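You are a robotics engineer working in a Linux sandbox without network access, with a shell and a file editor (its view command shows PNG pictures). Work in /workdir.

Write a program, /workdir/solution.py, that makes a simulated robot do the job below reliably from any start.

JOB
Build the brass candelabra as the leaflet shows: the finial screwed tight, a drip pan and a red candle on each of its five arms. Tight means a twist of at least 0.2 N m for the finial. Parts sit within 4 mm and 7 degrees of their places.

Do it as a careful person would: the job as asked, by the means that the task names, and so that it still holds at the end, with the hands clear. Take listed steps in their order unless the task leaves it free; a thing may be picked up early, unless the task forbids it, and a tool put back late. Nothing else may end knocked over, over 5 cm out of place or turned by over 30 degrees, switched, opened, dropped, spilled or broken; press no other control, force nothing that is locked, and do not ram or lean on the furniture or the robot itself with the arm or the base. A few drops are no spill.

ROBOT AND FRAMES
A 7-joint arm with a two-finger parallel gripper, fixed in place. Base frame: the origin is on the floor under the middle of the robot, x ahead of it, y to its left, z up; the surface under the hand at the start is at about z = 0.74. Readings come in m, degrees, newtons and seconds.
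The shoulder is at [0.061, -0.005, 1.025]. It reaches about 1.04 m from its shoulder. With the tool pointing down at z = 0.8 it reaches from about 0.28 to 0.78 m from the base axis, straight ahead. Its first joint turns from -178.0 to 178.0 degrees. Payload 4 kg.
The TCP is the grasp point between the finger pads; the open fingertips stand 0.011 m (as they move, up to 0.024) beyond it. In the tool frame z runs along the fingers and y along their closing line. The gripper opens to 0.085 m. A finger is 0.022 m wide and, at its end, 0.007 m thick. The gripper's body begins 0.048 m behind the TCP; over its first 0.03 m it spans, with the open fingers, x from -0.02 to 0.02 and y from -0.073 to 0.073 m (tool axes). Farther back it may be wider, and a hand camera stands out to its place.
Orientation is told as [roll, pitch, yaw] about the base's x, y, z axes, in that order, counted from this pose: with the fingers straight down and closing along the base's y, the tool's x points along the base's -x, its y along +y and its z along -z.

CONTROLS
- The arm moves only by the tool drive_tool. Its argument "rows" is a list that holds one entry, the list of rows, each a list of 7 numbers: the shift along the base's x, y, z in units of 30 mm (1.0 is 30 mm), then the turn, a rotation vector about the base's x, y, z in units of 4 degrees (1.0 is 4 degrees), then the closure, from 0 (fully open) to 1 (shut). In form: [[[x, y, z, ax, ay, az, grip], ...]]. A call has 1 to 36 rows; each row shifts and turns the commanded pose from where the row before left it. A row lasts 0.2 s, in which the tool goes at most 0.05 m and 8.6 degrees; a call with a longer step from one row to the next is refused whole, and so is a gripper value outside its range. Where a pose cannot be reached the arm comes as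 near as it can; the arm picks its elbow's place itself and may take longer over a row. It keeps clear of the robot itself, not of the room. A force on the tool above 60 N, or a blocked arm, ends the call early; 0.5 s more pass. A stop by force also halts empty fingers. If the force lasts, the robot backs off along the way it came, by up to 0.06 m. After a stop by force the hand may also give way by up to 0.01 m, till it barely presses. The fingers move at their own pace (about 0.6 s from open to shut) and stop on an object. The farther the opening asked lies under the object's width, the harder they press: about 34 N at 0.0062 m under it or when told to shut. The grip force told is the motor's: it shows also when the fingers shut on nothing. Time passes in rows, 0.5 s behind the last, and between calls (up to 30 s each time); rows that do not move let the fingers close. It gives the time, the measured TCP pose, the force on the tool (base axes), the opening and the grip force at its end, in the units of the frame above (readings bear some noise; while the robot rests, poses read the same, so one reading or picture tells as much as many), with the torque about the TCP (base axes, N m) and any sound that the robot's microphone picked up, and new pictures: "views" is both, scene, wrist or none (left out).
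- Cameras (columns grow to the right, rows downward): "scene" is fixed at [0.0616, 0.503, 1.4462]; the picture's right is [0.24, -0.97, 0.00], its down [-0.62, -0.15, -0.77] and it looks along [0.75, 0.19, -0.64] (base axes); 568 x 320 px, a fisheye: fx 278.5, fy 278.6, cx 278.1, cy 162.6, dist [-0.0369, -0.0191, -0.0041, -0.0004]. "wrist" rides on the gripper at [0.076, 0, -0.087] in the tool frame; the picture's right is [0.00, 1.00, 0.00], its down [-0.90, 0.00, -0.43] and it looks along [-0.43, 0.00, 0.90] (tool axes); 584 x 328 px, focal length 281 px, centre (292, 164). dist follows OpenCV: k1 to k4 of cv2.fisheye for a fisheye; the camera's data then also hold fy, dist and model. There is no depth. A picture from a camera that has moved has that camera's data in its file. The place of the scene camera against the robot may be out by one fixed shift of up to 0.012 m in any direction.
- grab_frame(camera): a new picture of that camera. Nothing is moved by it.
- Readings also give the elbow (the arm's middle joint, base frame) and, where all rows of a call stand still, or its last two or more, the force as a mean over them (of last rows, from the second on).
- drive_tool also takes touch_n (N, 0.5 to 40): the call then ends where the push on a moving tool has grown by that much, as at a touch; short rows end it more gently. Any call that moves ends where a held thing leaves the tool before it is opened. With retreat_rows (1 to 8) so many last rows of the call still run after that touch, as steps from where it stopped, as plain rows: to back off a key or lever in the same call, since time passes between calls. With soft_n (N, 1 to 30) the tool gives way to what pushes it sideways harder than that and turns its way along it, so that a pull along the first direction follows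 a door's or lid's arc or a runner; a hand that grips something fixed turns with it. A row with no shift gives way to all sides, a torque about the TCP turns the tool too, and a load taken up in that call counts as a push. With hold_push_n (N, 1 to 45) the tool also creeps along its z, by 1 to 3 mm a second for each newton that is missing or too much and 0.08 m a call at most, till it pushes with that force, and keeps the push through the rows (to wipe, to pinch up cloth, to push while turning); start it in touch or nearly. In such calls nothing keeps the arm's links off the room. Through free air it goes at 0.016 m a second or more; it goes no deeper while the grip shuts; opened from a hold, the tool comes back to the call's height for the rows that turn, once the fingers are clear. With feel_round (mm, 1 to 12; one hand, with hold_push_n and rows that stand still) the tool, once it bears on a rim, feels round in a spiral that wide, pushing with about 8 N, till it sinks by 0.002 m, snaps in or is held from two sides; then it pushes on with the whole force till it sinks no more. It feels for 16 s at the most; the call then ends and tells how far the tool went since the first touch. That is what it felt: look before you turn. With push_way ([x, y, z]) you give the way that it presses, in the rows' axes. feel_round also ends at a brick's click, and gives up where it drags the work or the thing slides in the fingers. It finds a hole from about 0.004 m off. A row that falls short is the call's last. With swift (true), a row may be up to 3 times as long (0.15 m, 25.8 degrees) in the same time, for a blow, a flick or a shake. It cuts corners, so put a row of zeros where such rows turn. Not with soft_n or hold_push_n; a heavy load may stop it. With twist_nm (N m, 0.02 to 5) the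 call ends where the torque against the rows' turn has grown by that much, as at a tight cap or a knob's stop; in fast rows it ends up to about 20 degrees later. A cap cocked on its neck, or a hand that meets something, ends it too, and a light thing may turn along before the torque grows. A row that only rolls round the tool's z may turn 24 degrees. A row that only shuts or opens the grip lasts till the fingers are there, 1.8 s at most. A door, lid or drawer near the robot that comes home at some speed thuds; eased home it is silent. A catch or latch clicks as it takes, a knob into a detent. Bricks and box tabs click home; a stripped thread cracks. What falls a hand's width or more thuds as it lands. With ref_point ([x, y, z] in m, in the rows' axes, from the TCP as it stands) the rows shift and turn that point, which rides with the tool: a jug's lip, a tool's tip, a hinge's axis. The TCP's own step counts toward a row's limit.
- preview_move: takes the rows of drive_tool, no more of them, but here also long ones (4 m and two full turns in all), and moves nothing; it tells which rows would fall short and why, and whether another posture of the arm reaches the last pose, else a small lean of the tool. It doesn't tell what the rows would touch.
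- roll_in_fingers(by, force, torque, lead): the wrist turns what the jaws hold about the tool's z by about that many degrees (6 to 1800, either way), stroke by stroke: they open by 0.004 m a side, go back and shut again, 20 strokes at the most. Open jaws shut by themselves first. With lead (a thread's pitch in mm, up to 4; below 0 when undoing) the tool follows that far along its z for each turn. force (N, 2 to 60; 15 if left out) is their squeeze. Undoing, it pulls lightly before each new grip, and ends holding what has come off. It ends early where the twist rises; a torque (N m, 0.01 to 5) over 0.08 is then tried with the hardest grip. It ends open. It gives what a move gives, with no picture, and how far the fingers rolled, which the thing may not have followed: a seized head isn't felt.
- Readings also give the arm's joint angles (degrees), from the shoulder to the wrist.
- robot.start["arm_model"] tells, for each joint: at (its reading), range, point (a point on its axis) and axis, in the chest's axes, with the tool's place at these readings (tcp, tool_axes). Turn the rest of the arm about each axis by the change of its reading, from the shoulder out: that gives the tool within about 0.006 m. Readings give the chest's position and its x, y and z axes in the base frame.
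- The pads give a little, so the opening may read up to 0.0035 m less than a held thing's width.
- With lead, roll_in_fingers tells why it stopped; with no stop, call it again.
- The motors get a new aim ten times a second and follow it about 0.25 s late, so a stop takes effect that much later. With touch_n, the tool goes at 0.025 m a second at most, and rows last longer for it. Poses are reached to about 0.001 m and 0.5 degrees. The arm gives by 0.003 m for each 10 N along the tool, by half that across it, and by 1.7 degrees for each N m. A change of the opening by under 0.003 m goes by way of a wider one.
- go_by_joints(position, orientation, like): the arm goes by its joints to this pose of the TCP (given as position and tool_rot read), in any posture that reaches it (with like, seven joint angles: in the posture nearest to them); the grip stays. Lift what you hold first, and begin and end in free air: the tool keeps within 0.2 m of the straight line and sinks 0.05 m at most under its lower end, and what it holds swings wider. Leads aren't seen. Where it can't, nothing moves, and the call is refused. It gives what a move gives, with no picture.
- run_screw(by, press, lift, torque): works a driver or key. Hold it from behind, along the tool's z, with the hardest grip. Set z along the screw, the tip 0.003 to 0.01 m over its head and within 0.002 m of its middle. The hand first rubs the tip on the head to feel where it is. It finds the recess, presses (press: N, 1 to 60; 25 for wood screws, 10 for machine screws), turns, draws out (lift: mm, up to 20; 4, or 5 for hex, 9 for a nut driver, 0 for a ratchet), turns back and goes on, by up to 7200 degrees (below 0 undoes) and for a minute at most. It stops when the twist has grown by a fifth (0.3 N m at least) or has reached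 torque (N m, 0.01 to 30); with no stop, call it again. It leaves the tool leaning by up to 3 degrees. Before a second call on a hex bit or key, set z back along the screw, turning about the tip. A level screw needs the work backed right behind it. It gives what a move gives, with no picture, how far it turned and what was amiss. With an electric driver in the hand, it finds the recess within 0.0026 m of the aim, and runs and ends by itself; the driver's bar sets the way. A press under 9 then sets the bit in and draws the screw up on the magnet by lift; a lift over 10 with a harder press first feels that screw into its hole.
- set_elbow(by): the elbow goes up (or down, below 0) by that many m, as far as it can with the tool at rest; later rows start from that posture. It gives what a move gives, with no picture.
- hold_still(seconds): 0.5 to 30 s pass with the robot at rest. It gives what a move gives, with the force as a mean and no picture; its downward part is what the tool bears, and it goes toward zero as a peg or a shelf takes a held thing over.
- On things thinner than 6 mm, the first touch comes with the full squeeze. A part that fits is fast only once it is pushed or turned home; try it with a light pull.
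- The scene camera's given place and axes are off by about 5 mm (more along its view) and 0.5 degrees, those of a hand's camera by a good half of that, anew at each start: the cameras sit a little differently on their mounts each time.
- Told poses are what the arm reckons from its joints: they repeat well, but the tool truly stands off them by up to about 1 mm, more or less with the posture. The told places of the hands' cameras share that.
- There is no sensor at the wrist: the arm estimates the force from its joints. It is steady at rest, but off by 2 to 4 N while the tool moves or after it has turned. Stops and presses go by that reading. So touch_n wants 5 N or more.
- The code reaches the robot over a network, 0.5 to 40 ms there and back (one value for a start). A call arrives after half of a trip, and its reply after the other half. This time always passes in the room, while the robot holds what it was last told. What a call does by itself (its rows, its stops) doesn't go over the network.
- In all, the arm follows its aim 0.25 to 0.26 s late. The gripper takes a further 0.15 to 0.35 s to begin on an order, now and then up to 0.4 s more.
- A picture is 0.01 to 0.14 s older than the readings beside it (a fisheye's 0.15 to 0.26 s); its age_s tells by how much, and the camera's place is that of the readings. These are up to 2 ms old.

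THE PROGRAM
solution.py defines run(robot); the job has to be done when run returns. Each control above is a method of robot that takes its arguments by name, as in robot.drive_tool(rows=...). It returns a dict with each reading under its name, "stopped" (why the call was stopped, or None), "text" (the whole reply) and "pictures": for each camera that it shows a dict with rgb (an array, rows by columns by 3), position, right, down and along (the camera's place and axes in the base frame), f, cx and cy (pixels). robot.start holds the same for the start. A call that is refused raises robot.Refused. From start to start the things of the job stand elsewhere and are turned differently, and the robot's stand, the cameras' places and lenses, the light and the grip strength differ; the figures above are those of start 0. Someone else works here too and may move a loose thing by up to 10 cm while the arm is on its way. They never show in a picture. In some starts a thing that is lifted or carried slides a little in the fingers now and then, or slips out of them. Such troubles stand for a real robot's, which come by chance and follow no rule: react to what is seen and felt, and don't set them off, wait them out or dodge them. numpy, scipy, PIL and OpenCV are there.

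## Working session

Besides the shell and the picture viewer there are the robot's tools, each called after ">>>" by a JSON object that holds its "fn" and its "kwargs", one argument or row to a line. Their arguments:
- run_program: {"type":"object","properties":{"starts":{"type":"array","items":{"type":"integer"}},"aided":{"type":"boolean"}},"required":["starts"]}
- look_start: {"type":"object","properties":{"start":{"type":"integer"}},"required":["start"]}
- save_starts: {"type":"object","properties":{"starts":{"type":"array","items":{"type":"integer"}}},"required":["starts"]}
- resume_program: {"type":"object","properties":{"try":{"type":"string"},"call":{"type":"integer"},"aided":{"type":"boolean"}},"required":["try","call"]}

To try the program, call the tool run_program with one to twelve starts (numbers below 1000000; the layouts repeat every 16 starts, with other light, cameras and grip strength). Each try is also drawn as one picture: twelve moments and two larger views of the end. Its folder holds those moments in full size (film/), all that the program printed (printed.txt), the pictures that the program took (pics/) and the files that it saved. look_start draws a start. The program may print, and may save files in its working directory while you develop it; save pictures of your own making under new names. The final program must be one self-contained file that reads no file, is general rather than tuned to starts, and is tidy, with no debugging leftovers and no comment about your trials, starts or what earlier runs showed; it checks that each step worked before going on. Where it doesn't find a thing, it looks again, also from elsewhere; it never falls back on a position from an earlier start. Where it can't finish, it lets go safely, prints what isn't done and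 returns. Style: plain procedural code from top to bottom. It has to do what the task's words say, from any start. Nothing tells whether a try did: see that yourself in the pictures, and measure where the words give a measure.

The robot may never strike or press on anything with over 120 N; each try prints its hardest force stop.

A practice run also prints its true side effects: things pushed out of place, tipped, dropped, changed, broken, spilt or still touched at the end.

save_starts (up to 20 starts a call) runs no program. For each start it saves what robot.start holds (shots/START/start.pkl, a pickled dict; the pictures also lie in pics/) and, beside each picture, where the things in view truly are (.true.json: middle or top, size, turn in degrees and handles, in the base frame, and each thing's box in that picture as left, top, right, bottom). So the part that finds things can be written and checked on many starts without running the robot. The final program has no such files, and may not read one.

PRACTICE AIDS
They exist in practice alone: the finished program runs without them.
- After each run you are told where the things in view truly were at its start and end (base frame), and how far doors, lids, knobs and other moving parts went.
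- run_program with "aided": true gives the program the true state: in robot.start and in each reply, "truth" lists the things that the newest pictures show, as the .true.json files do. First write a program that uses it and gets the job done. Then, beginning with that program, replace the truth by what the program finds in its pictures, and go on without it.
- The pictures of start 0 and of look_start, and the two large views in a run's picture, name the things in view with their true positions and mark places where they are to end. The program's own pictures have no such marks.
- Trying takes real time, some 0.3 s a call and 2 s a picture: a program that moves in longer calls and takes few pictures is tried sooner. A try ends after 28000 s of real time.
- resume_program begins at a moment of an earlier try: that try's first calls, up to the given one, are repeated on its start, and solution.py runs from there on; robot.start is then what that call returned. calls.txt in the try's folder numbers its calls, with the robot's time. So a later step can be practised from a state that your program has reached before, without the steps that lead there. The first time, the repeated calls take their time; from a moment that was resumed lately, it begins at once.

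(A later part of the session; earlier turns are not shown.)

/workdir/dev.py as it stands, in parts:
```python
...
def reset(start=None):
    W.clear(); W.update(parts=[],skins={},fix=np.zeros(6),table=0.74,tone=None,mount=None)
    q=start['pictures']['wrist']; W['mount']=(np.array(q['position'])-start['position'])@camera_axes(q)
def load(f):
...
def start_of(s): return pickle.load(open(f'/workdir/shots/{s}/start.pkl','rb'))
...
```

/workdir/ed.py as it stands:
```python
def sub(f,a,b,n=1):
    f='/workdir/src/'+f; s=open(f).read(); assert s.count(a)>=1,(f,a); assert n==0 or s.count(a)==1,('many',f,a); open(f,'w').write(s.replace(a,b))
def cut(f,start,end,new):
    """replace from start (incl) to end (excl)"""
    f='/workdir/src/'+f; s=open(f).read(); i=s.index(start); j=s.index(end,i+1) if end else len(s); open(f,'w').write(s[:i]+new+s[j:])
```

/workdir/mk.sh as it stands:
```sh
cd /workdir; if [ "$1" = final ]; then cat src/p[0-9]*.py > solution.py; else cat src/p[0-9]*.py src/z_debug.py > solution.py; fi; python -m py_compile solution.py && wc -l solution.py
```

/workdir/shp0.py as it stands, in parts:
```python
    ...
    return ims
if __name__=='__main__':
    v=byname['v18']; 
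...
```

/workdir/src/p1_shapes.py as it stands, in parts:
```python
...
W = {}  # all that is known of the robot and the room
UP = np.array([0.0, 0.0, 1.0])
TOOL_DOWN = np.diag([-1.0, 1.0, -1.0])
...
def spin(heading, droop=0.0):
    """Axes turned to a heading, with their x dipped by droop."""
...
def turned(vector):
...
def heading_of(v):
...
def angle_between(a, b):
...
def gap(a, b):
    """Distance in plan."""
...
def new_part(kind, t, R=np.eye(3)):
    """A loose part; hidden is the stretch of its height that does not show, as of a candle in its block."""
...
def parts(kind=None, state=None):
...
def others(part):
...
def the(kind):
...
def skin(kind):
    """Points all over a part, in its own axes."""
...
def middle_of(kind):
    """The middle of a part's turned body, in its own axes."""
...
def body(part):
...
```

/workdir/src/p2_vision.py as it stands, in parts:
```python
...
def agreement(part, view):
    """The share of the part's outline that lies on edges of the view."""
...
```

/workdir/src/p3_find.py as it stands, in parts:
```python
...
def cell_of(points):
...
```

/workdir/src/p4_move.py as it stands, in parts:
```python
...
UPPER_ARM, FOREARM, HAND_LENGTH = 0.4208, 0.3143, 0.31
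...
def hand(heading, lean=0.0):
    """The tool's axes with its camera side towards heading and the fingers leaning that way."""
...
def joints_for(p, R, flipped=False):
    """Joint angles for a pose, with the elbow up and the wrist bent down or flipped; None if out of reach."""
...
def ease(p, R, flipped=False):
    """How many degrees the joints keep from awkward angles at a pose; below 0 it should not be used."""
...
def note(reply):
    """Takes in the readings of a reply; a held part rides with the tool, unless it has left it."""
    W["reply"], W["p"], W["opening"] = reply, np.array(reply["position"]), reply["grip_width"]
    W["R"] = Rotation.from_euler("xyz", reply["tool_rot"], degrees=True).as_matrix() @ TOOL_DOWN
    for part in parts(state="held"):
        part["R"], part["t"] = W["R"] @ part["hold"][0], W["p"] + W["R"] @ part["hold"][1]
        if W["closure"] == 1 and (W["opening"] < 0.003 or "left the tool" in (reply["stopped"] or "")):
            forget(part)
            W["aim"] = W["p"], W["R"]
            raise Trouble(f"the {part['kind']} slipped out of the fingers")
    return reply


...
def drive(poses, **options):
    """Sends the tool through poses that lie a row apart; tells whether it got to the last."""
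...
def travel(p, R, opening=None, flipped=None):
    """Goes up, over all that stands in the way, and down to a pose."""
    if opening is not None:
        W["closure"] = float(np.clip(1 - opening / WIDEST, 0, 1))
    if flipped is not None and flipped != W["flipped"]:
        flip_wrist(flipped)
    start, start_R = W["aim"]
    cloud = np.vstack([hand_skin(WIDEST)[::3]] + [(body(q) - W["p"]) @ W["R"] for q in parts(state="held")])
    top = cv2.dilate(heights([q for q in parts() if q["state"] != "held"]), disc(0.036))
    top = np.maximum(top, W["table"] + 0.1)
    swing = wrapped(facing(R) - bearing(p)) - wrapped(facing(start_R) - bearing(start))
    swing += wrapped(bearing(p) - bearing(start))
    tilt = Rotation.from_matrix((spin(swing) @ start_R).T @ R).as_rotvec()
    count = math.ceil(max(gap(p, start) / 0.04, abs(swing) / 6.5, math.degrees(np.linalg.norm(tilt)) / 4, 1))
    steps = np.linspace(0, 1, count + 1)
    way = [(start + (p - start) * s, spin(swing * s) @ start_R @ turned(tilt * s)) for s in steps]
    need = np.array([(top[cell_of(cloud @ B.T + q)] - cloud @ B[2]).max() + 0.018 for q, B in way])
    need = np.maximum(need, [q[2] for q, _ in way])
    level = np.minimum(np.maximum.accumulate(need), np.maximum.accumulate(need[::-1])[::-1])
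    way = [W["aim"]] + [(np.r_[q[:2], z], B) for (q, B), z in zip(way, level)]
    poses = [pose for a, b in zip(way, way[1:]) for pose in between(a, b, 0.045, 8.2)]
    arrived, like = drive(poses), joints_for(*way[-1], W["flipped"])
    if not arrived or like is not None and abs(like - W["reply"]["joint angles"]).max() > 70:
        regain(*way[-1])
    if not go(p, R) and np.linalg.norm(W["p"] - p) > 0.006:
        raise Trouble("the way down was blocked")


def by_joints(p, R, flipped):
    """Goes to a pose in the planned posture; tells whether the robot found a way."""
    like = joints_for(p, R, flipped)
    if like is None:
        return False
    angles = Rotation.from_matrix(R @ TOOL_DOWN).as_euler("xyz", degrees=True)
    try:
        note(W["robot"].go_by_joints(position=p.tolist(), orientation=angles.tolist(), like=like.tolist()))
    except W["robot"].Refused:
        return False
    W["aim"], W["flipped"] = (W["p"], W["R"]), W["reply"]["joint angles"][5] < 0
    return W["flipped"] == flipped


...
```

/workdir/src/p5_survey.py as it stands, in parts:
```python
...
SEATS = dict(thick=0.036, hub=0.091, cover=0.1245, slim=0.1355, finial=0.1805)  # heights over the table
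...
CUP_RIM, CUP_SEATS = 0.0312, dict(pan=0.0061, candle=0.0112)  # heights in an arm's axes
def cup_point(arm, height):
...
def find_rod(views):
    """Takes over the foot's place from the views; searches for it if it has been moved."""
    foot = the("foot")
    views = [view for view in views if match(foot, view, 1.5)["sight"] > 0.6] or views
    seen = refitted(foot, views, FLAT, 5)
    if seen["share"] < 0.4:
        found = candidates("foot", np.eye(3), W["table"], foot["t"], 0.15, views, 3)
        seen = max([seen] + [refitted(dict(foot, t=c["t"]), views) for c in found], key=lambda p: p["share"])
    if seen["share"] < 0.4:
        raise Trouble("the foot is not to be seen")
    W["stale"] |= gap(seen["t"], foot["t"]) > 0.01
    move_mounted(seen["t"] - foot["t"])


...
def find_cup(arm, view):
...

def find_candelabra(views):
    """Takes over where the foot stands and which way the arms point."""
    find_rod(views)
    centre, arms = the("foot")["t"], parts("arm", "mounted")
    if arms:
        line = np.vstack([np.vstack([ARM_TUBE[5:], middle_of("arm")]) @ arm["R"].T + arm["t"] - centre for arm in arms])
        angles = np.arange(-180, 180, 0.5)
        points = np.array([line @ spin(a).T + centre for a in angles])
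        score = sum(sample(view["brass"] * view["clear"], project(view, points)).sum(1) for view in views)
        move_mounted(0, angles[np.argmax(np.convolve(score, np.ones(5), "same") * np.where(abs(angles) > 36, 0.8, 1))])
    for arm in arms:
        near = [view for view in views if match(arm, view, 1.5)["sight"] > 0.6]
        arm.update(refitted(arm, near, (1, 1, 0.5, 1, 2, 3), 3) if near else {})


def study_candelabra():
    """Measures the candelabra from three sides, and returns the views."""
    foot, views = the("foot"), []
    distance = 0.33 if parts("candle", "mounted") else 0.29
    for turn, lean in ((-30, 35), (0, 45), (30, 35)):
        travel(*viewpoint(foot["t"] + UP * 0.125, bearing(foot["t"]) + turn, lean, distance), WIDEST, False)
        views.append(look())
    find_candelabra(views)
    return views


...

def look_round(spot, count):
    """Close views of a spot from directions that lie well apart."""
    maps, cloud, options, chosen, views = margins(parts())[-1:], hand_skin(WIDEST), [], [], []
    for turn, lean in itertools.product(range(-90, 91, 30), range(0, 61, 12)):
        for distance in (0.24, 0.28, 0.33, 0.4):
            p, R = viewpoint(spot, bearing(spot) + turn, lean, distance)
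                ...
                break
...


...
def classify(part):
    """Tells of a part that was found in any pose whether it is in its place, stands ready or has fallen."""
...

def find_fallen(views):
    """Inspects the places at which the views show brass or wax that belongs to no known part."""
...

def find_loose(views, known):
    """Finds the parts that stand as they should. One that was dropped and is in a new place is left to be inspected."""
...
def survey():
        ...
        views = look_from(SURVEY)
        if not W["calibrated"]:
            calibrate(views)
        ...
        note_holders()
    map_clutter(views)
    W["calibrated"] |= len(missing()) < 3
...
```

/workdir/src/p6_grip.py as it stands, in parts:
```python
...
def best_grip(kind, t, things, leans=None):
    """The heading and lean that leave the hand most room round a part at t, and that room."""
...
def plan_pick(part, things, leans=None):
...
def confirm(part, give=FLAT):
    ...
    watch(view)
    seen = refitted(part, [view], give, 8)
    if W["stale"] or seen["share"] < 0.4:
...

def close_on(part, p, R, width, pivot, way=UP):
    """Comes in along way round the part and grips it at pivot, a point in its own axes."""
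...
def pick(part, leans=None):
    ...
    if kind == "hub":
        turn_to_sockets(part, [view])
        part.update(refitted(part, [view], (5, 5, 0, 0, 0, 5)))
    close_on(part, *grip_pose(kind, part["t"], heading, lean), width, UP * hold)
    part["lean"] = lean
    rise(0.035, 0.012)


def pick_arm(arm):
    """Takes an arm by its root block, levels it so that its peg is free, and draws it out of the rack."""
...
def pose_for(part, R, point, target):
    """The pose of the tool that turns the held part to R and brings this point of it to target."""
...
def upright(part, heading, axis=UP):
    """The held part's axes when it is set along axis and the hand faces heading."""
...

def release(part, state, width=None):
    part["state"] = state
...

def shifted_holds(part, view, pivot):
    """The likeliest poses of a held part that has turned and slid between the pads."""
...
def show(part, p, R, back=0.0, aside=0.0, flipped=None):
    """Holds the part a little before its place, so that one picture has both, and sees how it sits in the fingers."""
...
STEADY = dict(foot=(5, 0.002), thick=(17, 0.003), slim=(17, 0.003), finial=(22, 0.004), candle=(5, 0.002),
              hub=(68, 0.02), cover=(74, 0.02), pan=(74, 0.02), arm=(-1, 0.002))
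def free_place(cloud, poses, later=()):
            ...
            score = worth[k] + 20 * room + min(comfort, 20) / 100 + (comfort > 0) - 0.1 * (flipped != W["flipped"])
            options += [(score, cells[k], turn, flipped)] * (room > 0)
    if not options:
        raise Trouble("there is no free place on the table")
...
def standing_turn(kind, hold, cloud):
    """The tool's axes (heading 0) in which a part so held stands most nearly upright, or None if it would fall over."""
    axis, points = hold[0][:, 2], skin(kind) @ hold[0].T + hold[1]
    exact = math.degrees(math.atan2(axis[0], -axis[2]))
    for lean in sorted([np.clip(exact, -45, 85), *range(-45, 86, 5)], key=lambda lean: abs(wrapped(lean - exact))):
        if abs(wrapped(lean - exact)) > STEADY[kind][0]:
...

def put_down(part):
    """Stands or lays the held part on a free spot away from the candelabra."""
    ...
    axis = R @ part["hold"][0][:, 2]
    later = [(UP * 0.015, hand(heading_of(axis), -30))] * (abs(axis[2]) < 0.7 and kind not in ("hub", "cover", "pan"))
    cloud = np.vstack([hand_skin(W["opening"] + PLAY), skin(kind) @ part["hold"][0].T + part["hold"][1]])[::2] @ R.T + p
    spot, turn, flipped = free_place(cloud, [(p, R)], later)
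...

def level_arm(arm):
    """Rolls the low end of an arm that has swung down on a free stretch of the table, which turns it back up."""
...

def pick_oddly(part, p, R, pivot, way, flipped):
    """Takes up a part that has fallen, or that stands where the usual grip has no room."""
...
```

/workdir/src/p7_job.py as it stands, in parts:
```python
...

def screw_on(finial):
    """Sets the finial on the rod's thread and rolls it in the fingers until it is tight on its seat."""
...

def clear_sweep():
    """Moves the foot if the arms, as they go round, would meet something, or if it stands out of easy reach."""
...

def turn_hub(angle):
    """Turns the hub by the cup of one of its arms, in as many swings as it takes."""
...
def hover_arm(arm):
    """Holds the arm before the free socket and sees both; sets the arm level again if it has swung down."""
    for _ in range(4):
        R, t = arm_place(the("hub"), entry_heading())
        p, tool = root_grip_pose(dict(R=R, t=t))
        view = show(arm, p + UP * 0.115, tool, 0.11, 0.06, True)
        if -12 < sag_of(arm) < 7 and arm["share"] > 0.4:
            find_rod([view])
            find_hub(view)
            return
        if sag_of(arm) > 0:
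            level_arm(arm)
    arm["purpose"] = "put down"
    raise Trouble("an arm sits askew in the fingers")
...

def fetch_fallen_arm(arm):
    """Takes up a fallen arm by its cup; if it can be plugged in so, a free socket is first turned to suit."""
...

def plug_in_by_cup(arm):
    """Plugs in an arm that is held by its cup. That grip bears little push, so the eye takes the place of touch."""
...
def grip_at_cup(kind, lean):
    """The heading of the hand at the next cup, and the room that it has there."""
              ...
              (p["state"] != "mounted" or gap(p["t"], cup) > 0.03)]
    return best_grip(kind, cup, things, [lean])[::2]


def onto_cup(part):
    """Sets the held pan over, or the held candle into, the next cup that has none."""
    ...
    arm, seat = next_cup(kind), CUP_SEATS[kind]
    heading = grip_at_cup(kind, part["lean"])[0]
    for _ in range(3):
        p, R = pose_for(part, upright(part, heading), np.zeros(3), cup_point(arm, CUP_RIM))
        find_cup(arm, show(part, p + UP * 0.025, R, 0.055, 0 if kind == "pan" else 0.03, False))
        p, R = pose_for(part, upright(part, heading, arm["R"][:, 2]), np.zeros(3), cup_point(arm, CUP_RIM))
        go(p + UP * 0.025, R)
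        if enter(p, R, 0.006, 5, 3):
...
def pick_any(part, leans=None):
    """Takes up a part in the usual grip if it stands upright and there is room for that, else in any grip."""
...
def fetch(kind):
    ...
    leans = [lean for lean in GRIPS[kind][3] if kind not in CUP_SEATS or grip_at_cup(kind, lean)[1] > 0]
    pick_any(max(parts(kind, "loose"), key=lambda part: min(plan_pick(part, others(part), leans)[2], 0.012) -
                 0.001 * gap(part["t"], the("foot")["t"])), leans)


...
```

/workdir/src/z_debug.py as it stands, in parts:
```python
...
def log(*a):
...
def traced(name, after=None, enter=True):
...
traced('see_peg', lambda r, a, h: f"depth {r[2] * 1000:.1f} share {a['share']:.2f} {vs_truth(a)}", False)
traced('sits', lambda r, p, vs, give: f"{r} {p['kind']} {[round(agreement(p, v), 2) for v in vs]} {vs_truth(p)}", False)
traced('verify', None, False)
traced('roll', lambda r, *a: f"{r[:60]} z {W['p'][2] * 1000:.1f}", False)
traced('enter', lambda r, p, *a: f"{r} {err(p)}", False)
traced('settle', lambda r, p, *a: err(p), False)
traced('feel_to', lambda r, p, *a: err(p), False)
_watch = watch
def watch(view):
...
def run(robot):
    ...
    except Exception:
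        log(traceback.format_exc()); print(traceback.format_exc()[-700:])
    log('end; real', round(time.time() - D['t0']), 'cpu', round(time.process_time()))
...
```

```bash
cd /workdir; python - <<'E'
from ed import *
sub('p6_grip.py','''    later = [(UP * 0.015, hand(heading_of(axis), -30))] * (abs(axis[2]) < 0.7 and kind not in ("hub", "cover", "pan"))
''','''    lying = abs(axis[2]) < 0.7 and kind not in ("hub", "cover", "pan")
    later = [(UP * 0.015, hand(heading_of(axis), -30))] if lying else []
''')
sub('p6_grip.py','''            options += [(score, cells[k], turn, flipped)] * (room > 0)
''','''            if room > 0:
                options.append((score, cells[k], turn, flipped))
''')
E
grep -h "elbow" -m2 runs/015_start0/calls.txt | head -3; grep -n "set_elbow" src/x*.py | head; python - <<'E'
import pickle
d=pickle.load(open('/workdir/shots/0/start.pkl','rb')); print(d.keys())
E
cat > mock.py <<'E'
"""control-flow fuzz with a kinematic stub robot and stub vision"""
from dev import *
import dev, random, traceback, copy, zlib
G=vars(dev)
class Refused(Exception): pass
class Robot:
    Refused=Refused
    def __init__(s,start):
        s.start=start; s.p=np.array(start['position']); s.R=TOOL_DOWN.copy(); s.w=0.085; s.width=0; s.flip=False; s.t=0; s.rng=None; s.fail=0
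    def reply(s,stopped=None):
        q=joints_for(s.p,s.R,s.flip)
        if q is None: M['unreach'].append((M['stack'][-3:],s.p.round(3))); q=np.zeros(7)
        elif ease(s.p,s.R,s.flip)<-12: M['awkward'].append((M['stack'][-3:],q.round()))
        return {'position':s.p.tolist(),'tool_rot':Rotation.from_matrix(s.R@TOOL_DOWN).as_euler('xyz',degrees=True).tolist(),'grip_width':s.w,'stopped':stopped,'joint angles':q.tolist(),'elbow':[0,0,1.025+UPPER_ARM*math.cos(math.radians(q[1]))-0.06*(s.rng.random()<0.1)],'time_s':s.t,'pictures':s.start['pictures']}
    def drive_tool(s,rows,**o):
        assert 1<=len(rows[0])<=36
        for r in rows[0]:
            assert np.linalg.norm(r[:3])*0.03<=0.05 and np.linalg.norm(r[3:6])*4<=8.6 and 0<=r[6]<=1,r
            if 'touch_n' in o and s.rng.random()<s.fail: return s.reply('touch')
            s.p=s.p+np.array(r[:3])*0.03; s.R=turned(np.radians(np.array(r[3:6])*4))@s.R; s.t+=0.2
            if r[6]<1: s.width=0 if s.w<(1-r[6])*0.085 and not M['closing'] else s.width
            s.w=max((1-r[6])*0.085,s.width)
            for q in parts(state='held'):
                if M['drop'] is not None:
                    M['drop']-=1
                    if M['drop']<0:
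                        M['drop']=None; s.width=s.w=0; fall(q); return s.reply('the held thing left the tool')
        return s.reply()
    def hold_still(s,seconds): return s.reply()
    def set_elbow(s,by): return s.reply()
    def go_by_joints(s,position,orientation,like):
        s.p=np.array(position); s.R=Rotation.from_euler('xyz',orientation,degrees=True).as_matrix()@TOOL_DOWN; s.flip=like[5]<0; return s.reply()
    def roll_in_fingers(s,by,force,torque,lead):
        s.p=s.p-UP*lead/1000*abs(by)/360; s.w=0.034; s.width=0
        seat=the('foot')['t'][2]+SEATS['finial']
        low=(s.p+s.R@the('finial')['hold'][1])[2]<seat+0.001
        return s.reply('the twist at the wrist rose to the torque asked for' if low and by>0 else None)
M={}
def rest(q,R,xy):
    t=np.r_[xy[:2],0]; t[2]=W['table']-(skin(q['kind'])@R[2]).min(); return new_part(q['kind'],t,R)
def fall(q):
    rng=M['rng']; k=q['kind']
    tilt=dict(thick=(0,96,96,180),hub=(0,180),cover=(0,0,180),slim=(0,92,92),finial=(0,100,100),pan=(0,0,180),candle=(91,))
    for n in range(500):
        R=spin(rng.uniform(0,360))@turned(np.radians([rng.choice([-97,97]),0,0])) if k=='arm' else spin(rng.uniform(0,360),rng.choice(tilt[k]))
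        xy=(q['t']+q['R']@middle_of(k)-R@middle_of(k))[:2]+[rng.gauss(0,0.03+n*3e-4),rng.gauss(0,0.03+n*3e-4)]
        f=rest(q,R,xy); b=body(f)
        if W['clutter'][cell_of(b)].max()==0 and cKDTree(np.vstack([body(o) for o in others(q)])).query(b)[0].min()>0.004: break
    f['state']='fallen'; M['lost'].append(f); M['log'].append(f'drop {k} tilt {angle_between(R[:,2],UP):.0f} at {f["t"].round(3)}')
def wrap(name,f):
    old=G.setdefault('_'+name,G[name]); G[name]=lambda *a,**k:f(old,*a,**k)
def setup():
    G['look']=lambda:(note(W['robot'].reply()),M['view'])[1]
    G['refitted']=lambda part,views,*a,**k:dict(part,share=0.8 if M['rng'].random()>M['blind'] else 0.1,views=views)
    G['match']=lambda *a,**k:dict(sight=1,count=100,share=.8)
    G['without']=lambda t,v:v; G['is_gone']=lambda p,v:False; G['calibrate']=lambda v:0; G['fit']=lambda *a,**k:0
    G['turn_to_sockets']=lambda *a:0; G['map_clutter']=lambda v:0; G['candidates']=lambda *a:[]
    G['sample']=lambda im,px,*a:np.ones(px.shape[:-1]); G['find_candelabra']=lambda v:0
    def shifted(part,view,pivot):
        if M['rng'].random()>M['slide']: return []
        a=M['rng'].uniform(-70,0) if part['kind']=='arm' else M['rng'].uniform(-20,20)
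        a=-a if (W['R'][:,1]@np.cross(UP,part['R'][:,0])>0) else a
        T=turned(W['R'][:,1]*math.radians(a)); M['log'].append(f'slide {part["kind"]} {a:.0f}')
        return [dict(part,R=T@part['R'],t=pivot+T@(part['t']-pivot),share=1.0)]
    G['shifted_holds']=shifted
    def find_loose(views,known):
        if not W['parts']: W['parts']=M['parts']
    G['find_loose']=find_loose
    def inspect(kinds,spot):
        look_round(spot,4); L=[q for q in M['lost'] if q['kind'] in kinds]
        q=min(L,key=lambda q:gap(q['t'],spot)); M['lost']=[x for x in M['lost'] if x is not q]; W['parts'].append(classify(q)); return True
    G['inspect']=inspect
    G['find_fallen']=lambda views:[inspect([q['kind']],q['t']+q['R']@middle_of(q['kind'])) for q in list(M['lost'])]
    def close(old,part,p,R,width,*a):
        W['robot'].width=width; M['closing']=True
        try: old(part,p,R,width,*a)
        finally: M['closing']=False
        M['drop']=M['rng'].randrange(3,14) if M['rng'].random()<M['slip'].get(part['kind'],0) else None
    wrap('close_on',close)
    def rel(old,part,state,*a):
        M['drop']=None; old(part,state,*a); k=part['kind']; tilt=angle_between(part['R'][:,2],UP)
        if state=='loose' and (tilt>=5 or k=='arm'):
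            h=heading_of(part['R'][:,2]); flat=k in('hub','cover','pan')
            R=part['R'] if k=='arm' else spin(h,0 if tilt<STEADY[k][0]+3 else 180 if flat or tilt>165 else 95)
            M['lost'].append(dict(rest(part,R,part['t']+part['R']@middle_of(k)-R@middle_of(k)),state='fallen'))
        if state=='loose': M['log'].append(f'put {k} tilt {tilt:.0f} at {part["t"].round(3)} lean {angle_between(W["R"][:,2],-UP):.0f} flip {W["flipped"]}')
    wrap('release',rel)
    def forget_(old,part):
        if part['state']=='mounted': M['lost'].append(dict(part,state='fallen'))
        old(part)
    wrap('forget',forget_)
    for n in ('pick','pick_arm','put_down','stack','screw_on','plug_in','onto_cup','clear_sweep','flip_wrist','level_arm','pick_oddly','turn_hub','plug_in_by_cup','fetch_fallen_arm','look_round','survey','study_candelabra','travel','regain'):
        def tr(old,*a,n=n,**k):
            M['stack'].append(n)
            if n in('level_arm','turn_hub','plug_in_by_cup','pick_oddly'): M['log'].append(n)
            try: return old(*a,**k)
            finally: M['stack'].pop()
        wrap(n,tr)
    G['print']=lambda s:M['log'].append('>> '+s)
def trial(s,seed,slip={},slide=0,fail=0,blind=0):
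    f=[f for f in sorted(glob.glob(f'/workdir/runs/015_start{s}/*.pkl')) if 'confirm' in f][0]
    d=pickle.load(open(f,'rb')); st=start_of(s); r=Robot(st); r.rng=rng=random.Random(seed); r.fail=fail
    for q in d['parts']: q.update(state='loose',views=[])
    M.update(rng=rng,parts=d['parts'],lost=[],log=[],stack=[],unreach=[],awkward=[],drop=None,closing=False,slip=slip,slide=slide,blind=blind,view=dict(wax=0,c=np.zeros(3),A=np.eye(3),f=1,middle=np.zeros(2)))
    def mc(v): W['clutter'],W['bare']=pickle.loads(zlib.decompress(d['maps']))
    G['map_clutter']=mc
    t=time.time()
    try: G['run'](r)
    except Exception: M['log'].append(traceback.format_exc()[-900:])
    M['log'].append(f'sim {r.t:.0f} cpu {time.time()-t:.0f} unreach {len(M["unreach"])} {M["unreach"][:2]} awkward {len(M["awkward"])} {M["awkward"][:2]}')
    return M['log']
setup()
STARTS=[0,1,2,3,4,5,6,7,9,11,14,15]
if __name__=='__main__':
    a,b=int(sys.argv[1]),int(sys.argv[2]); kw=eval('dict('+sys.argv[3]+')') if len(sys.argv)>3 else {}
    for seed in range(a,b):
        L=trial(STARTS[seed%12],seed,**kw); sys.stdout.write(f'== seed {seed} start {STARTS[seed%12]}: '+' | '.join(L)+'\n'); sys.stdout.flush()
E
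timeout 500 python mock.py 0 3
```

```text
dict_keys(['stopped', 'text', 'time_s', 'position', 'tool_rot', 'force', 'ft_torque', 'grip_width', 'grip_force', 'joint angles', 'elbow', 'chest position', 'chest axes', 'pictures', 'arm_model'])
== seed 0 start 0: put pan tilt 0 at [0.11 0.49 0.74] lean 20 flip False | >> The candelabra is built. | sim 309 cpu 10 unreach 0 [] awkward 0 []
== seed 1 start 1: put finial tilt 0 at [0.13 0.47 0.74] lean 0 flip False | put slim tilt 0 at [0.09 0.55 0.74] lean 20 flip False | >> The candelabra is built. | sim 309 cpu 15 unreach 0 [] awkward 0 []
== seed 2 start 2: put finial tilt 0 at [0.15 0.45 0.74] lean 0 flip False | pick_oddly | put candle tilt 0 at [0.47 0.33 0.74] lean 42 flip False | >> The candelabra is built. | sim 304 cpu 27 unreach 0 [] awkward 0 []
```

```bash
cd /workdir; export OMP_NUM_THREADS=1 OPENBLAS_NUM_THREADS=1; (timeout 560 python mock.py 0 12 "slip=dict(thick=.5,slim=.5,finial=.5,candle=.15,cover=.3,hub=.3,pan=.1)" > v/m1.txt 2>&1 &  timeout 560 python mock.py 12 24 "slip=dict(arm=.3),slide=.15" > v/m2.txt 2>&1; wait); sed 's/>> Trying again: the [a-z]* slipped out of the fingers. | //g; s/ flip False//g; s/pick_oddly/odd/g; s/ 0.7[0-9]* *\]/]/g' v/m1.txt v/m2.txt | cut -c1-1300
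```

```text
== seed 0 start 0: drop hub tilt 180 at [0.12 0.48] | odd | put hub tilt 64 at [0.1  0.52] lean 80 flip True | put pan tilt 0 at [0.11 0.49] lean 20 | drop finial tilt 100 at [0.35 0.46] | >> Trying again: there is no room to grip the finial. | >> Trying again: there is no room to grip the finial. | >> Trying again: there is no room to grip the finial. | >> Trying again: there is no room to grip the finial. | >> Trying again: there is no room to grip the finial. | >> Trying again: there is no room to grip the finial. | >> Trying again: there is no room to grip the finial. | >> Trying again: there is no room to grip the finial. | >> Trying again: there is no room to grip the finial. | >> Trying again: there is no room to grip the finial. | >> Not done: finial (0 of 1 on), drip pans (0 of 5 on), candles (0 of 5 on), tightening the finial | sim 401 cpu 111 unreach 0 [] awkward 0 []
== seed 1 start 1: drop thick tilt 0 at [0.15 0.54] | drop hub tilt 180 at [0.13 0.43] | odd | drop hub tilt 0 at [0.13 0.45] | drop hub tilt 0 at [0.13 0.44] | drop hub tilt 180 at [0.19 0.47] | odd | put hub tilt 64 at [0.12 0.5 ] lean 80 flip True | drop finial tilt 100 at [0.36 0.43] | odd | drop finial tilt 0 at [0.32 0.45] | drop slim tilt 0 at [0.17 0.49] | drop finial tilt 0 at [0.32 0.44] | drop finial tilt 100 at [0.34 0.46] | odd | put finial tilt 22 at [0.04 0.57] lean 50 | drop cover tilt 180 at [0.23 0.36] | odd | drop cover tilt 0 at [0.26 0.41] | odd | put cover tilt 0 at [0.11 0.55] lean 30 | drop finial tilt 100 at [-0.    0.64 ] | odd | put finial tilt 13 at [0.03 0.63] lean 65 flip True | drop finial tilt 0 at [0.07 0.62] | drop pan tilt 180 at [0.52 0.33] | odd | put pan tilt 69 at [0.43 0.31] lean 75 flip True | drop candle tilt 91 at [0.48 0.42] | >> Trying again: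 there is no room to grip the candle. | >> Trying again: there is no room to grip the candle. | >> Trying again: there is no room to grip the candle. | >> Trying again: there is no room to grip the candle. | >> Trying again: there is no room to grip the candle. | >> Trying again: there is no room to grip the candle. | >> Trying again: there is no room to grip the candle. | >> Trying again: there is
== seed 2 start 2: drop thick tilt 96 at [0.25 0.53] | odd | put thick tilt 0 at [0.01 0.61] lean 60 flip True | drop thick tilt 0 at [0.05 0.58] | put finial tilt 0 at [0.15 0.45] lean 0 | drop slim tilt 92 at [0.27 0.43] | odd | drop slim tilt 92 at [0.19 0.38] | odd | put slim tilt 15 at [0.21 0.37] lean 75 flip True | drop pan tilt 0 at [0.42 0.42] | drop candle tilt 91 at [0.65 0.26] | odd | put candle tilt 0 at [0.55 0.25] lean 84 flip True | odd | put candle tilt 0 at [0.47 0.33] lean 42 | drop candle tilt 91 at [0.45 0.3 ] | odd | put candle tilt 0 at [0.47 0.33] lean 84 flip True | >> The candelabra is built. | sim 666 cpu 38 unreach 0 [] awkward 0 []
== seed 3 start 3: put finial tilt 0 at [0.11 0.49] lean 0 | drop slim tilt 92 at [0.38 0.37] | odd | put slim tilt 9 at [0.27 0.33] lean 45 | drop slim tilt 92 at [0.21 0.29] | odd | drop slim tilt 92 at [0.22 0.28] | odd | put slim tilt 15 at [-0.03  0.63 ] lean 75 flip True | drop finial tilt 100 at [0.29 0.45] | odd | put finial tilt 104 at [0.08 0.5 ] lean 40 flip True | odd | put finial tilt 19 at [0.05 0.55] lean 65 flip True | drop candle tilt 91 at [0.55 0.31] | odd | put candle tilt 88 at [0.48 0.36] lean 10 | odd | put candle tilt 0 at [0.49 0.27] lean 84 flip True | >> The candelabra is built. | sim 642 cpu 30 unreach 0 [] awkward 0 []
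== seed 4 start 4: drop thick tilt 96 at [0.16 0.55] | odd | drop thick tilt 180 at [0.15 0.52 0.8 ] | odd | put thick tilt 98 at [0.11 0.53] lean 40 | odd | drop thick tilt 180 at [0.11 0.53 0.8 ] | odd | put thick tilt 96 at [0.06 0.55] lean 30 | odd | put thick tilt 0 at [0.09 0.57] lean 54 | drop finial tilt 0 at [0.18 0.46] | drop cover tilt 0 at [0.23 0.31] | drop slim tilt 92 at [0.29 0.33] | odd | drop slim tilt 92 at [0.31 0.33] | odd | put slim tilt 0 at [0.27 0.33] lean 54 flip True | drop finial tilt 0 at [0.26 0.47] | odd | drop finial tilt 0 at [0.19 0.45] | drop candle tilt 91 at [0.57 0.29] | odd | put candle tilt 0 at [0.49 0.29] lean 84 flip True | >> The candelabra is built. | sim 815 cpu 56 unreach 0 [] awkward 0 []
== seed 5 start 5: put pan tilt 0 at [0.53 0.33] lean 25 | drop cover tilt 0 at [0.27 0.42] | odd | put cover tilt 0 at [0.23 0.35] lean 42 | drop slim tilt 0 at [0.28 0.42] | drop slim tilt 92 at [0.28 0.39] | odd | drop slim tilt 0 at [0.29 0.38] | drop slim tilt 0 at [0.29 0.39] | drop finial tilt 100 at [0.25 0.44] | odd | put finial tilt 6 at [0.25 0.37] lean 60 flip True | drop finial tilt 100 at [0.23 0.5 ] | odd | drop finial tilt 100 at [0.22 0.5 ] | odd | put finial tilt 19 at [0.19 0.39] lean 65 flip True | >> The candelabra is built. | sim 731 cpu 47 unreach 0 [] awkward 0 []
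== seed 6 start 6: drop thick tilt 96 at [0.1  0.41] | odd | put thick tilt 0 at [-0.05  0.63 ] lean 66 | drop thick tilt 96 at [0.   0.62] | odd | drop thick tilt 96 at [0.01 0.61] | odd | put thick tilt 13 at [-0.    0.59 ] lean 65 | drop hub tilt 0 at [0.15 0.49] | drop hub tilt 0 at [0.16 0.51] | drop hub tilt 0 at [0.11 0.5 ] | put finial tilt 0 at [0.07 0.53] lean 0 | drop slim tilt 92 at [0.28 0.43] | odd | drop slim tilt 0 at [0.25 0.43] | put pan tilt 0 at [0.03 0.61] lean 25 | drop slim tilt 0 at [0.28 0.4 ] | put slim tilt 0 at [0.39 0.33] lean 20 | drop cover tilt 0 at [0.29 0.33] | drop slim tilt 92 at [0.38 0.34] | odd | put slim tilt 14 at [0.37 0.3 ] lean 70 flip True | drop finial tilt 100 at [0.27 0.41] | odd | drop finial tilt 100 at [0.36 0.31] | odd | drop finial tilt 100 at [0.4  0.37] | odd | drop finial tilt 100 at [0.41 0.4 ] | odd | drop finial tilt 0 at [0.45 0.38] | drop finial tilt 0 at [0.45 0.36] | drop finial tilt 100 at [0.45 0.35] | odd | put finial tilt 19 at [0.39 0.33] lean 65 flip True | drop candle tilt 91 at [0.55 0.35] | >> Trying again: there is no room to grip the candle. | >> Trying again: there is no room to grip the candle. | >> Trying again: there is no room to grip the candle. | >> Trying again: there is no room to grip the candle. 
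== seed 7 start 7: drop thick tilt 96 at [0.16 0.58] | odd | drop thick tilt 96 at [0.14 0.58] | odd | put thick tilt 14 at [0.08 0.61] lean 70 | drop hub tilt 0 at [0.12 0.47] | drop finial tilt 100 at [0.44 0.43] | odd | drop finial tilt 100 at [0.44 0.47] | odd | put finial tilt 106 at [0.08 0.51] lean 20 | odd | put finial tilt 13 at [0.09 0.61] lean 65 | put pan tilt 0 at [0.09 0.51] lean 25 | drop cover tilt 180 at [0.19 0.39] | odd | put cover tilt 179 at [-0.01  0.61 ] lean 5 | odd | put cover tilt 178 at [-0.01  0.61 ] lean 10 | odd | put cover tilt 178 at [-0.01  0.61 ] lean 10 | odd | drop cover tilt 180 at [0.05 0.62] | odd | drop cover tilt 0 at [0.06 0.65] | drop slim tilt 92 at [0.31 0.33] | odd | drop slim tilt 92 at [0.24 0.36] | odd | put slim tilt 15 at [0.39 0.33] lean 75 flip True | >> The candelabra is built. | sim 880 cpu 48 unreach 0 [] awkward 1 [(['put_down', 'travel'], array([  87.,   29.,    0.,   96., -169.,  -60.,   63.]))]
== seed 12 start 0: slide thick 13 | slide hub 2 | put pan tilt 0 at [0.11 0.49] lean 20 | drop arm tilt 97 at [0.27 0.79] | odd | put arm tilt 80 at [0.05 0.52] lean 10 | drop arm tilt 97 at [0.33 0.68] | drop arm tilt 97 at [0.28 0.79] | turn_hub | odd | plug_in_by_cup | >> Trying again: there is no room to grip the arm. | >> Trying again: there is no room to grip the arm. | >> Trying again: there is no room to grip the arm. | >> Trying again: there is no room to grip the arm. | >> Trying again: there is no room to grip the arm. | >> Trying again: there is no room to grip the arm. | >> Trying again: there is no room to grip the arm. | >> Trying again: there is no room to grip the arm. | >> Not done: arms (3 of 5 on), hub cover (0 of 1 on), slim baluster (0 of 1 on), finial (0 of 1 on), drip pans (0 of 5 on), candles (0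 of 5 on), tightening the finial | sim 359 cpu 29 unreach 0 [] awkward 0 []
== seed 13 start 1: put finial tilt 0 at [0.13 0.47] lean 0 | put slim tilt 0 at [0.09 0.55] lean 20 | slide arm -45 | level_arm | slide arm -68 | level_arm | drop arm tilt 97 at [0.24 0.94] | drop arm tilt 97 at [0.25 0.48] | >> Trying again: there is no room to grip the arm. | >> Trying again: there is no room to grip the arm. | >> Trying again: there is no room to grip the arm. | >> Trying again: there is no room to grip the arm. | >> Trying again: there is no room to grip the arm. | >> Trying again: there is no room to grip the arm. | >> Trying again: there is no room to grip the arm. | >> Trying again: there is no room to grip the arm. | >> Trying again: there is no room to grip the arm. | >> Trying again: there is no room to grip the arm. | >> Not done: arms (3 of 5 on), hub cover (0 of 1 on), slim baluster (0 of 1 on), finial (0 of 1 on), drip pans (0 of 5 on), candles (0 of 5 on), tightening the finial | sim 361 cpu 16 unreach 0 [] awkward 0 []
== seed 14 start 2: put finial tilt 0 at [0.15 0.45] lean 0 | slide arm -54 | level_arm | slide arm -34 | level_arm | drop arm tilt 97 at [0.35 0.91] | drop arm tilt 97 at [0.16 0.86] | >> Trying again: there is no room to grip the arm. | >> Trying again: there is no room to grip the arm. | >> Trying again: there is no room to grip the arm. | >> Trying again: there is no room to grip the arm. | >> Trying again: there is no room to grip the arm. | >> Trying again: there is no room to grip the arm. | >> Trying again: there is no room to grip the arm. | >> Trying again: there is no room to grip the arm. | >> Trying again: there is no room to grip the arm. | >> Trying again: there is no room to grip the arm. | >> Not done: arms (3 of 5 on), hub cover (0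 of 1 on), slim baluster (0 of 1 on), finial (0 of 1 on), drip pans (0 of 5 on), candles (0 of 5 on), tightening the finial | sim 333 cpu 15 unreach 0 [] awkward 0 []
== seed 15 start 3: slide thick 13 | put finial tilt 0 at [0.11 0.49] lean 0 | drop arm tilt 97 at [0.22 0.88] | drop arm tilt 97 at [0.28 0.77] | drop arm tilt 97 at [0.33 0.62] | >> Trying again: there is no room to grip the arm. | >> Trying again: there is no room to grip the arm. | >> Trying again: there is no room to grip the arm. | >> Trying again: there is no room to grip the arm. | >> Trying again: there is no room to grip the arm. | >> Trying again: there is no room to grip the arm. | >> Trying again: there is no room to grip the arm. | >> Trying again: there is no room to grip the arm. | >> Trying again: there is no room to grip the arm. | >> Trying again: there is no room to grip the arm. | >> Not done: arms (2 of 5 on), hub cover (0 of 1 on), slim baluster (0 of 1 on), finial (0 of 1 on), drip pans (0 of 5 on), candles (0 of 5 on), tightening the finial | sim 330 cpu 15 unreach 0 [] awkward 0 []
== seed 16 start 4: slide hub -7 | put finial tilt 0 at [0.15 0.45] lean 0 | drop arm tilt 97 at [0.23 0.96] | drop arm tilt 97 at [0.01 0.58] | >> Trying again: there is no room to grip the arm. | >> Trying again: there is no room to grip the arm. | >> Trying again: there is no room to grip the arm. | >> Trying again: there is no room to grip the arm. | >> Trying again: there is no room to grip the arm. | >> Trying again: there is no room to grip the arm. | >> Trying again: there is no room to grip the arm. | >> Trying again: there is no room to grip the arm. | >> Trying again: there is no room to grip the arm. | >> Trying again: there is no room to grip the arm. | >> Not done: arms (3 of 5 on), hub cover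 (0 of 1 on), slim baluster (0 of 1 on), finial (0 of 1 on), drip pans (0 of 5 on), candles (0 of 5 on), tightening the finial | sim 314 cpu 9 unreach 0 [] awkward 0 []
== seed 17 start 5: put pan tilt 0 at [0.53 0.33] lean 25 | slide arm -32 | level_arm | drop arm tilt 97 at [0.19 0.95] | drop arm tilt 97 at [0.17 0.52] | >> Trying again: there is no room to grip the arm. | >> Trying again: there is no room to grip the arm. | >> Trying again: there is no room to grip the arm. | >> Trying again: there is no room to grip the arm. | >> Trying again: there is no room to grip the arm. | >> Trying again: there is no room to grip the arm. | >> Trying again: there is no room to grip the arm. | >> Trying again: there is no room to grip the arm. | >> Trying again: there is no room to grip the arm. | >> Trying again: there is no room to grip the arm. | >> Not done: arms (3 of 5 on), hub cover (0 of 1 on), slim baluster (0 of 1 on), finial (0 of 1 on), drip pans (0 of 5 on), candles (0 of 5 on), tightening the finial | sim 329 cpu 14 unreach 0 [] awkward 0 []
== seed 18 start 6: put finial tilt 0 at [0.07 0.53] lean 0 | put slim tilt 0 at [0.03 0.61] lean 20 | put pan tilt 0 at [0.39 0.33] lean 25 | drop arm tilt 97 at [0.25 0.89] | >> Trying again: there is no room to grip the arm. | >> Trying again: there is no room to grip the arm. | >> Trying again: there is no room to grip the arm. | >> Trying again: there is no room to grip the arm. | >> Trying again: there is no room to grip the arm. | >> Trying again: there is no room to grip the arm. | >> Trying again: there is no room to grip the arm. | >> Trying again: there is no room to grip the arm. | >> Trying again: there is no room to grip the arm. | >> Trying again: there is no room to grip the arm. | >> Not done: arms (4 of 5 on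), hub cover (0 of 1 on), slim baluster (0 of 1 on), finial (0 of 1 on), drip pans (0 of 5 on), candles (0 of 5 on), tightening the finial | sim 313 cpu 14 unreach 0 [] awkward 0 []
== seed 19 start 7: put finial tilt 0 at [0.09 0.51] lean 0 | put pan tilt 0 at [0.09 0.61] lean 25 | drop arm tilt 97 at [0.42 0.61] | slide arm -37 | level_arm | slide arm -43 | level_arm | >> Trying again: there is no room to grip the arm. | >> Trying again: there is no room to grip the arm. | >> Trying again: there is no room to grip the arm. | >> Trying again: there is no room to grip the arm. | >> Trying again: there is no room to grip the arm. | >> Trying again: there is no room to grip the arm. | >> Trying again: there is no room to grip the arm. | >> Trying again: there is no room to grip the arm. | >> Trying again: there is no room to grip the arm. | >> Trying again: there is no room to grip the arm. | >> Not done: arms (4 of 5 on), hub cover (0 of 1 on), slim baluster (0 of 1 on), finial (0 of 1 on), drip pans (0 of 5 on), candles (0 of 5 on), tightening the finial | sim 330 cpu 19 unreach 0 [] awkward 0 []
== seed 20 start 9: put cover tilt 0 at [0.09 0.51] lean 15 | put finial tilt 0 at [0.05 0.61] lean 0 | put pan tilt 0 at [-0.03  0.63 ] lean 25 | drop arm tilt 97 at [0.27 0.57] | drop arm tilt 97 at [0.14 0.94] | drop arm tilt 97 at [0.25 0.93] | >> Trying again: there is no room to grip the arm. | >> Trying again: there is no room to grip the arm. | >> Trying again: there is no room to grip the arm. | >> Trying again: there is no room to grip the arm. | >> Trying again: there is no room to grip the arm. | >> Trying again: there is no room to grip the arm. | >> Trying again: there is no room to grip the arm. | >> Trying again: there is no room to grip the arm. | >> Trying again: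 there is no room to grip the arm. | >> Trying again: there is no room to grip the arm. | >> Trying again: there is no room to grip the arm. | >> Trying again: there is no room to grip the arm. | >> Not done: arms (0 of 5 on), hub cover (0 of 1 on), slim baluster (0 of 1 on), finial (0 of 1 on), drip pans (0 of 5 on), candles (0 of 5 on), tightening the finial | sim 348 cpu 21 unreach 0 [] awkward 0 []
== seed 21 start 11: slide thick -15 | drop arm tilt 97 at [0.23 0.69] | odd | put arm tilt 80 at [0.18 0.52] lean 10 | drop arm tilt 97 at [0.12 0.91] | drop arm tilt 97 at [0.19 0.74] | slide arm -34 | level_arm | slide arm -7 | level_arm | turn_hub | odd | plug_in_by_cup | >> Trying again: there is no room to grip the arm. | >> Trying again: there is no room to grip the arm. | >> Trying again: there is no room to grip the arm. | >> Trying again: there is no room to grip the arm. | >> Trying again: there is no room to grip the arm. | >> Trying again: there is no room to grip the arm. | >> Trying again: there is no room to grip the arm. | >> Trying again: there is no room to grip the arm. | >> Not done: arms (3 of 5 on), hub cover (0 of 1 on), slim baluster (0 of 1 on), finial (0 of 1 on), drip pans (0 of 5 on), candles (0 of 5 on), tightening the finial | sim 363 cpu 23 unreach 0 [] awkward 2 [(['stack'], array([  67.,   43.,    0.,  111., -180.,   13.,  180.])), (['stack'], array([  67.,   43.,    0.,  111., -180.,   13.,  180.]))]
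== seed 22 start 14: slide hub -1 | put slim tilt 0 at [0.53 0.17] lean 20 | drop arm tilt 97 at [0.18 0.5 ] | odd | put arm tilt 99 at [0.38 0.17] lean 15 | drop arm tilt 97 at [0.19 0.82] | odd | put arm tilt 87 at [0.53 0.28] lean 15 | odd | drop arm tilt 97 at [0.41 0.17] | odd | put arm tilt 101 at [0.16 0.4 ] lean 25 | odd | drop arm tilt 97 at [0.55 0.3 ] | odd | put arm tilt 80 at [0.4  0.17] lean 20 | odd | drop arm tilt 97 at [0.23 0.48] | turn_hub | odd | plug_in_by_cup | >> Trying again: there is no room to grip the arm. | >> Trying again: there is no room to grip the arm. | >> Not done: arms (4 of 5 on), hub cover (0 of 1 on), slim baluster (0 of 1 on), finial (0 of 1 on), drip pans (0 of 5 on), candles (0 of 5 on), tightening the finial | sim 466 cpu 30 unreach 0 [] awkward 0 []
== seed 23 start 15: put finial tilt 0 at [0.15 0.45] lean 0 | drop arm tilt 97 at [0.28 0.51] | odd | put arm tilt 99 at [0.13 0.5 ] lean 15 | slide arm -22 | level_arm | drop arm tilt 97 at [0.33 0.92] | odd | slide arm -32 | put arm tilt 103 at [0.13 0.5 ] lean 25 | >> Trying again: there is no room to grip the arm. | >> Trying again: there is no room to grip the arm. | >> Trying again: there is no room to grip the arm. | >> Trying again: there is no room to grip the arm. | >> Trying again: there is no room to grip the arm. | >> Trying again: there is no room to grip the arm. | >> Trying again: there is no room to grip the arm. | >> Trying again: there is no room to grip the arm. | >> Not done: arms (3 of 5 on), hub cover (0 of 1 on), slim baluster (0 of 1 on), finial (0 of 1 on), drip pans (0 of 5 on), candles (0 of 5 on), tightening the finial | sim 336 cpu 16 unreach 0 [] awkward 0 []
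```

```bash
cd /workdir; python - <<'E'
from ed import *
sub('p4_move.py','''    arrived, like = drive(poses), joints_for(*way[-1], W["flipped"])
''','''    arrived, like = drive(poses), joints_for(*way[-1], W["flipped"])
    if arrived and like is not None:
        lift_elbow(W["shoulder"][2] + UPPER_ARM * math.cos(math.radians(like[1])))
''')
sub('p4_move.py','''def by_joints(''','''def lift_elbow(height):
    """Brings the elbow back up if it has drifted to the side."""
    lack = height - W["reply"]["elbow"][2]
    if lack > 0.025:
        try:
            note(W["robot"].set_elbow(by=float(lack)))
        except W["robot"].Refused:
            return
        W["aim"] = W["p"], W["R"]


def by_joints(''')
sub('z_debug.py',"traced('verify', None, False)","""traced('verify', None, False)
_lift_elbow = lift_elbow
def lift_elbow(h):
    q = W['reply']['joint angles']; r = W['reply']; _lift_elbow(h)
    if W['reply'] is not r: log('elbow', np.round(q), '->', np.round(W['reply']['joint angles']), W['reply']['text'][:80].replace('\\n', ' '))""")
sub('z_debug.py',"[round(agreement(p, v), 2) for v in vs]","[round(float(agreement(p, v)), 2) for v in vs]")
sub('z_debug.py',"print(traceback.format_exc()[-700:])","print(traceback.format_exc()[-200:])")
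E
python lint.py | head -3; timeout 500 python mock.py 0 6 "fail=.01,blind=.03,slide=.1" | sed 's/>> Trying again//g; s/ flip False//g; s/pick_oddly/odd/g; s/ 0.7[0-9]* *\]/]/g' | cut -c1-900; sh mk.sh
```

```text
unused ['run']
['aim', 'bare', 'calibrated', 'closure', 'clutter', 'dropped', 'final heading', 'fix', 'flipped', 'holders', 'lens', 'mount', 'opening', 'p', 'parts', 'reply', 'robot', 'shoulder', 'sight', 'skins', 'stale', 'table', 'tight', 'tone']
long [] 2000
== seed 0 start 0: slide hub -10 | put pan tilt 0 at [0.11 0.49] lean 20 | slide arm -64 | level_arm | : the candle is not in its place. | >> The candelabra is built. | sim 372 cpu 10 unreach 0 [] awkward 0 []
== seed 1 start 1: put finial tilt 0 at [0.13 0.47] lean 0 | put slim tilt 0 at [0.09 0.55] lean 20 | slide arm -56 | level_arm | slide arm -4 | slide pan -13 | : a cup is not to be seen. | slide candle 1 | slide candle -16 | >> The candelabra is built. | sim 348 cpu 13 unreach 0 [] awkward 0 []
== seed 2 start 2: put finial tilt 0 at [0.15 0.45] lean 0 | slide cover -10 | : a cup is not to be seen. | odd | put candle tilt 0 at [0.47 0.33] lean 42 | >> The candelabra is built. | sim 336 cpu 25 unreach 0 [] awkward 0 []
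== seed 3 start 3: slide thick 15 | put finial tilt 0 at [0.11 0.49] lean 0 | slide pan 6 | slide candle 16 | : a cup is not to be seen. | >> The candelabra is built. | sim 349 cpu 11 unreach 7 [(['onto_cup'], array([0.4 , 0.64, 1.  ])), (['onto_cup'], array([0.4 , 0.64, 0.97]))] awkward 0 []
== seed 4 start 4: put finial tilt 0 at [0.15 0.45] lean 0 | level_arm | level_arm | : things are no longer as they were round the finial. | : a cup is not to be seen. | slide candle 15 | >> The candelabra is built. | sim 352 cpu 12 unreach 0 [] awkward 0 []
== seed 5 start 5: : things are no longer as they were round the thick. | put pan tilt 0 at [0.53 0.33] lean 25 | level_arm | slide arm -11 | level_arm | slide pan 3 | >> The candelabra is built. | sim 348 cpu 12 unreach 0 [] awkward 0 []
2117 solution.py
```

```bash
cd /workdir; python - <<'E'
from ed import *
sub('p6_grip.py','''    part["lean"] = lean
''','')
sub('p6_grip.py','''def release(''','''def lean_for(hold):
    """The lean of the hand at which a part so held is upright."""
    return math.degrees(math.atan2(hold[0][0, 2], -hold[0][2, 2]))


def release(''')
sub('p6_grip.py','''    axis, points = hold[0][:, 2], skin(kind) @ hold[0].T + hold[1]
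    exact = math.degrees(math.atan2(axis[0], -axis[2]))
''','''    exact, points = lean_for(hold), skin(kind) @ hold[0].T + hold[1]
''')
sub('p7_job.py','return best_grip(kind, cup, things, [lean])[::2]','return best_grip(kind, cup, things, [max(lean, 0)])[::2]')
sub('p7_job.py','''    heading = grip_at_cup(kind, part["lean"])[0]
    for _ in range(3):
        p, R = pose_for(part, upright(part, heading), np.zeros(3), cup_point(arm, CUP_RIM))
        find_cup(arm, show(part, p + UP * 0.025, R, 0.055, 0 if kind == "pan" else 0.03, False))
        p, R = pose_for(part, upright(part, heading, arm["R"][:, 2]), np.zeros(3), cup_point(arm, CUP_RIM))
''','''    for _ in range(4):
        lean = lean_for(part["hold"])
        heading, room = grip_at_cup(kind, lean)
        if room < 0:
            continue
        p, R = pose_for(part, upright(part, heading), np.zeros(3), cup_point(arm, CUP_RIM))
        find_cup(arm, show(part, p + UP * 0.025, R, 0.055, 0 if kind == "pan" else 0.03, False))
        if abs(lean_for(part["hold"]) - lean) > 5:
            continue
        p, R = pose_for(part, upright(part, heading, arm["R"][:, 2]), np.zeros(3), cup_point(arm, CUP_RIM))
''')
sub('p7_job.py','''    pick_any(max(parts(kind, "loose"), key=lambda part: min(plan_pick(part, others(part), leans)[2], 0.012) -
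                 0.001 * gap(part["t"], the("foot")["t"])), leans)
''','''    part = max(parts(kind, "loose"), key=lambda part: min(plan_pick(part, others(part), leans)[2], 0.012) -
               0.001 * gap(part["t"], the("foot")["t"]))
    pick_any(part, leans)
    if kind == "candle" and part["pivot"][2] > 0.07 and grip_at_cup(kind, lean_for(part["hold"]))[1] > 0.004:
        part["purpose"] = "mount"
''')
E
python lint.py | head -2; timeout 500 python mock.py 2 4 "fail=.01,blind=.03,slide=.1" | sed 's/>> Trying again//g; s/ flip False//g; s/pick_oddly/odd/g; s/ 0.7[0-9]* *\]/]/g' | cut -c1-900;  timeout 500 python mock.py 5 12 | cut -c1-300; sh mk.sh
```

```text
unused ['run']
['aim', 'bare', 'calibrated', 'closure', 'clutter', 'dropped', 'final heading', 'fix', 'flipped', 'holders', 'lens', 'mount', 'opening', 'p', 'parts', 'reply', 'robot', 'shoulder', 'sight', 'skins', 'stale', 'table', 'tight', 'tone']
== seed 2 start 2: put finial tilt 0 at [0.15 0.45] lean 0 | slide cover -10 | : a cup is not to be seen. | odd | >> The candelabra is built. | sim 310 cpu 23 unreach 0 [] awkward 0 []
== seed 3 start 3: slide thick 15 | put finial tilt 0 at [0.11 0.49] lean 0 | slide pan 6 | : things are no longer as they were round the pan. | slide candle 6 | : a candle does not go onto its cup. | put candle tilt 0 at [0.09 0.51] lean 4 | slide candle -11 | slide candle -14 | slide candle 2 | >> The candelabra is built. | sim 335 cpu 11 unreach 0 [] awkward 0 []
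== seed 5 start 5: put pan tilt 0 at [0.53 0.33 0.74] lean 25 flip False | >> The candelabra is built. | sim 308 cpu 10 unreach 0 [] awkward 0 []
== seed 6 start 6: put finial tilt 0 at [0.07 0.53 0.74] lean 0 flip False | put slim tilt 0 at [0.03 0.61 0.74] lean 20 flip False | put pan tilt 0 at [0.39 0.33 0.74] lean 25 flip False | >> The candelabra is built. | sim 318 cpu 12 unreach 0 [] awkward 0 []
== seed 7 start 7: put finial tilt 0 at [0.09 0.51 0.74] lean 0 flip False | put pan tilt 0 at [0.09 0.61 0.74] lean 25 flip False | >> The candelabra is built. | sim 320 cpu 10 unreach 0 [] awkward 0 []
== seed 8 start 9: put cover tilt 0 at [0.09 0.51 0.74] lean 15 flip False | put finial tilt 0 at [0.05 0.61 0.74] lean 0 flip False | put pan tilt 0 at [-0.03  0.63  0.74] lean 25 flip False | >> The candelabra is built. | sim 325 cpu 12 unreach 0 [] awkward 0 []
== seed 9 start 11: pick_oddly | >> The candelabra is built. | sim 280 cpu 16 unreach 0 [] awkward 0 []
== seed 10 start 14: put slim tilt 0 at [0.53 0.17 0.74] lean 20 flip False | >> The candelabra is built. | sim 299 cpu 11 unreach 0 [] awkward 0 []
== seed 11 start 15: put finial tilt 0 at [0.15 0.45 0.74] lean 0 flip False | >> The candelabra is built. | sim 314 cpu 10 unreach 0 [] awkward 0 []
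2128 solution.py
```

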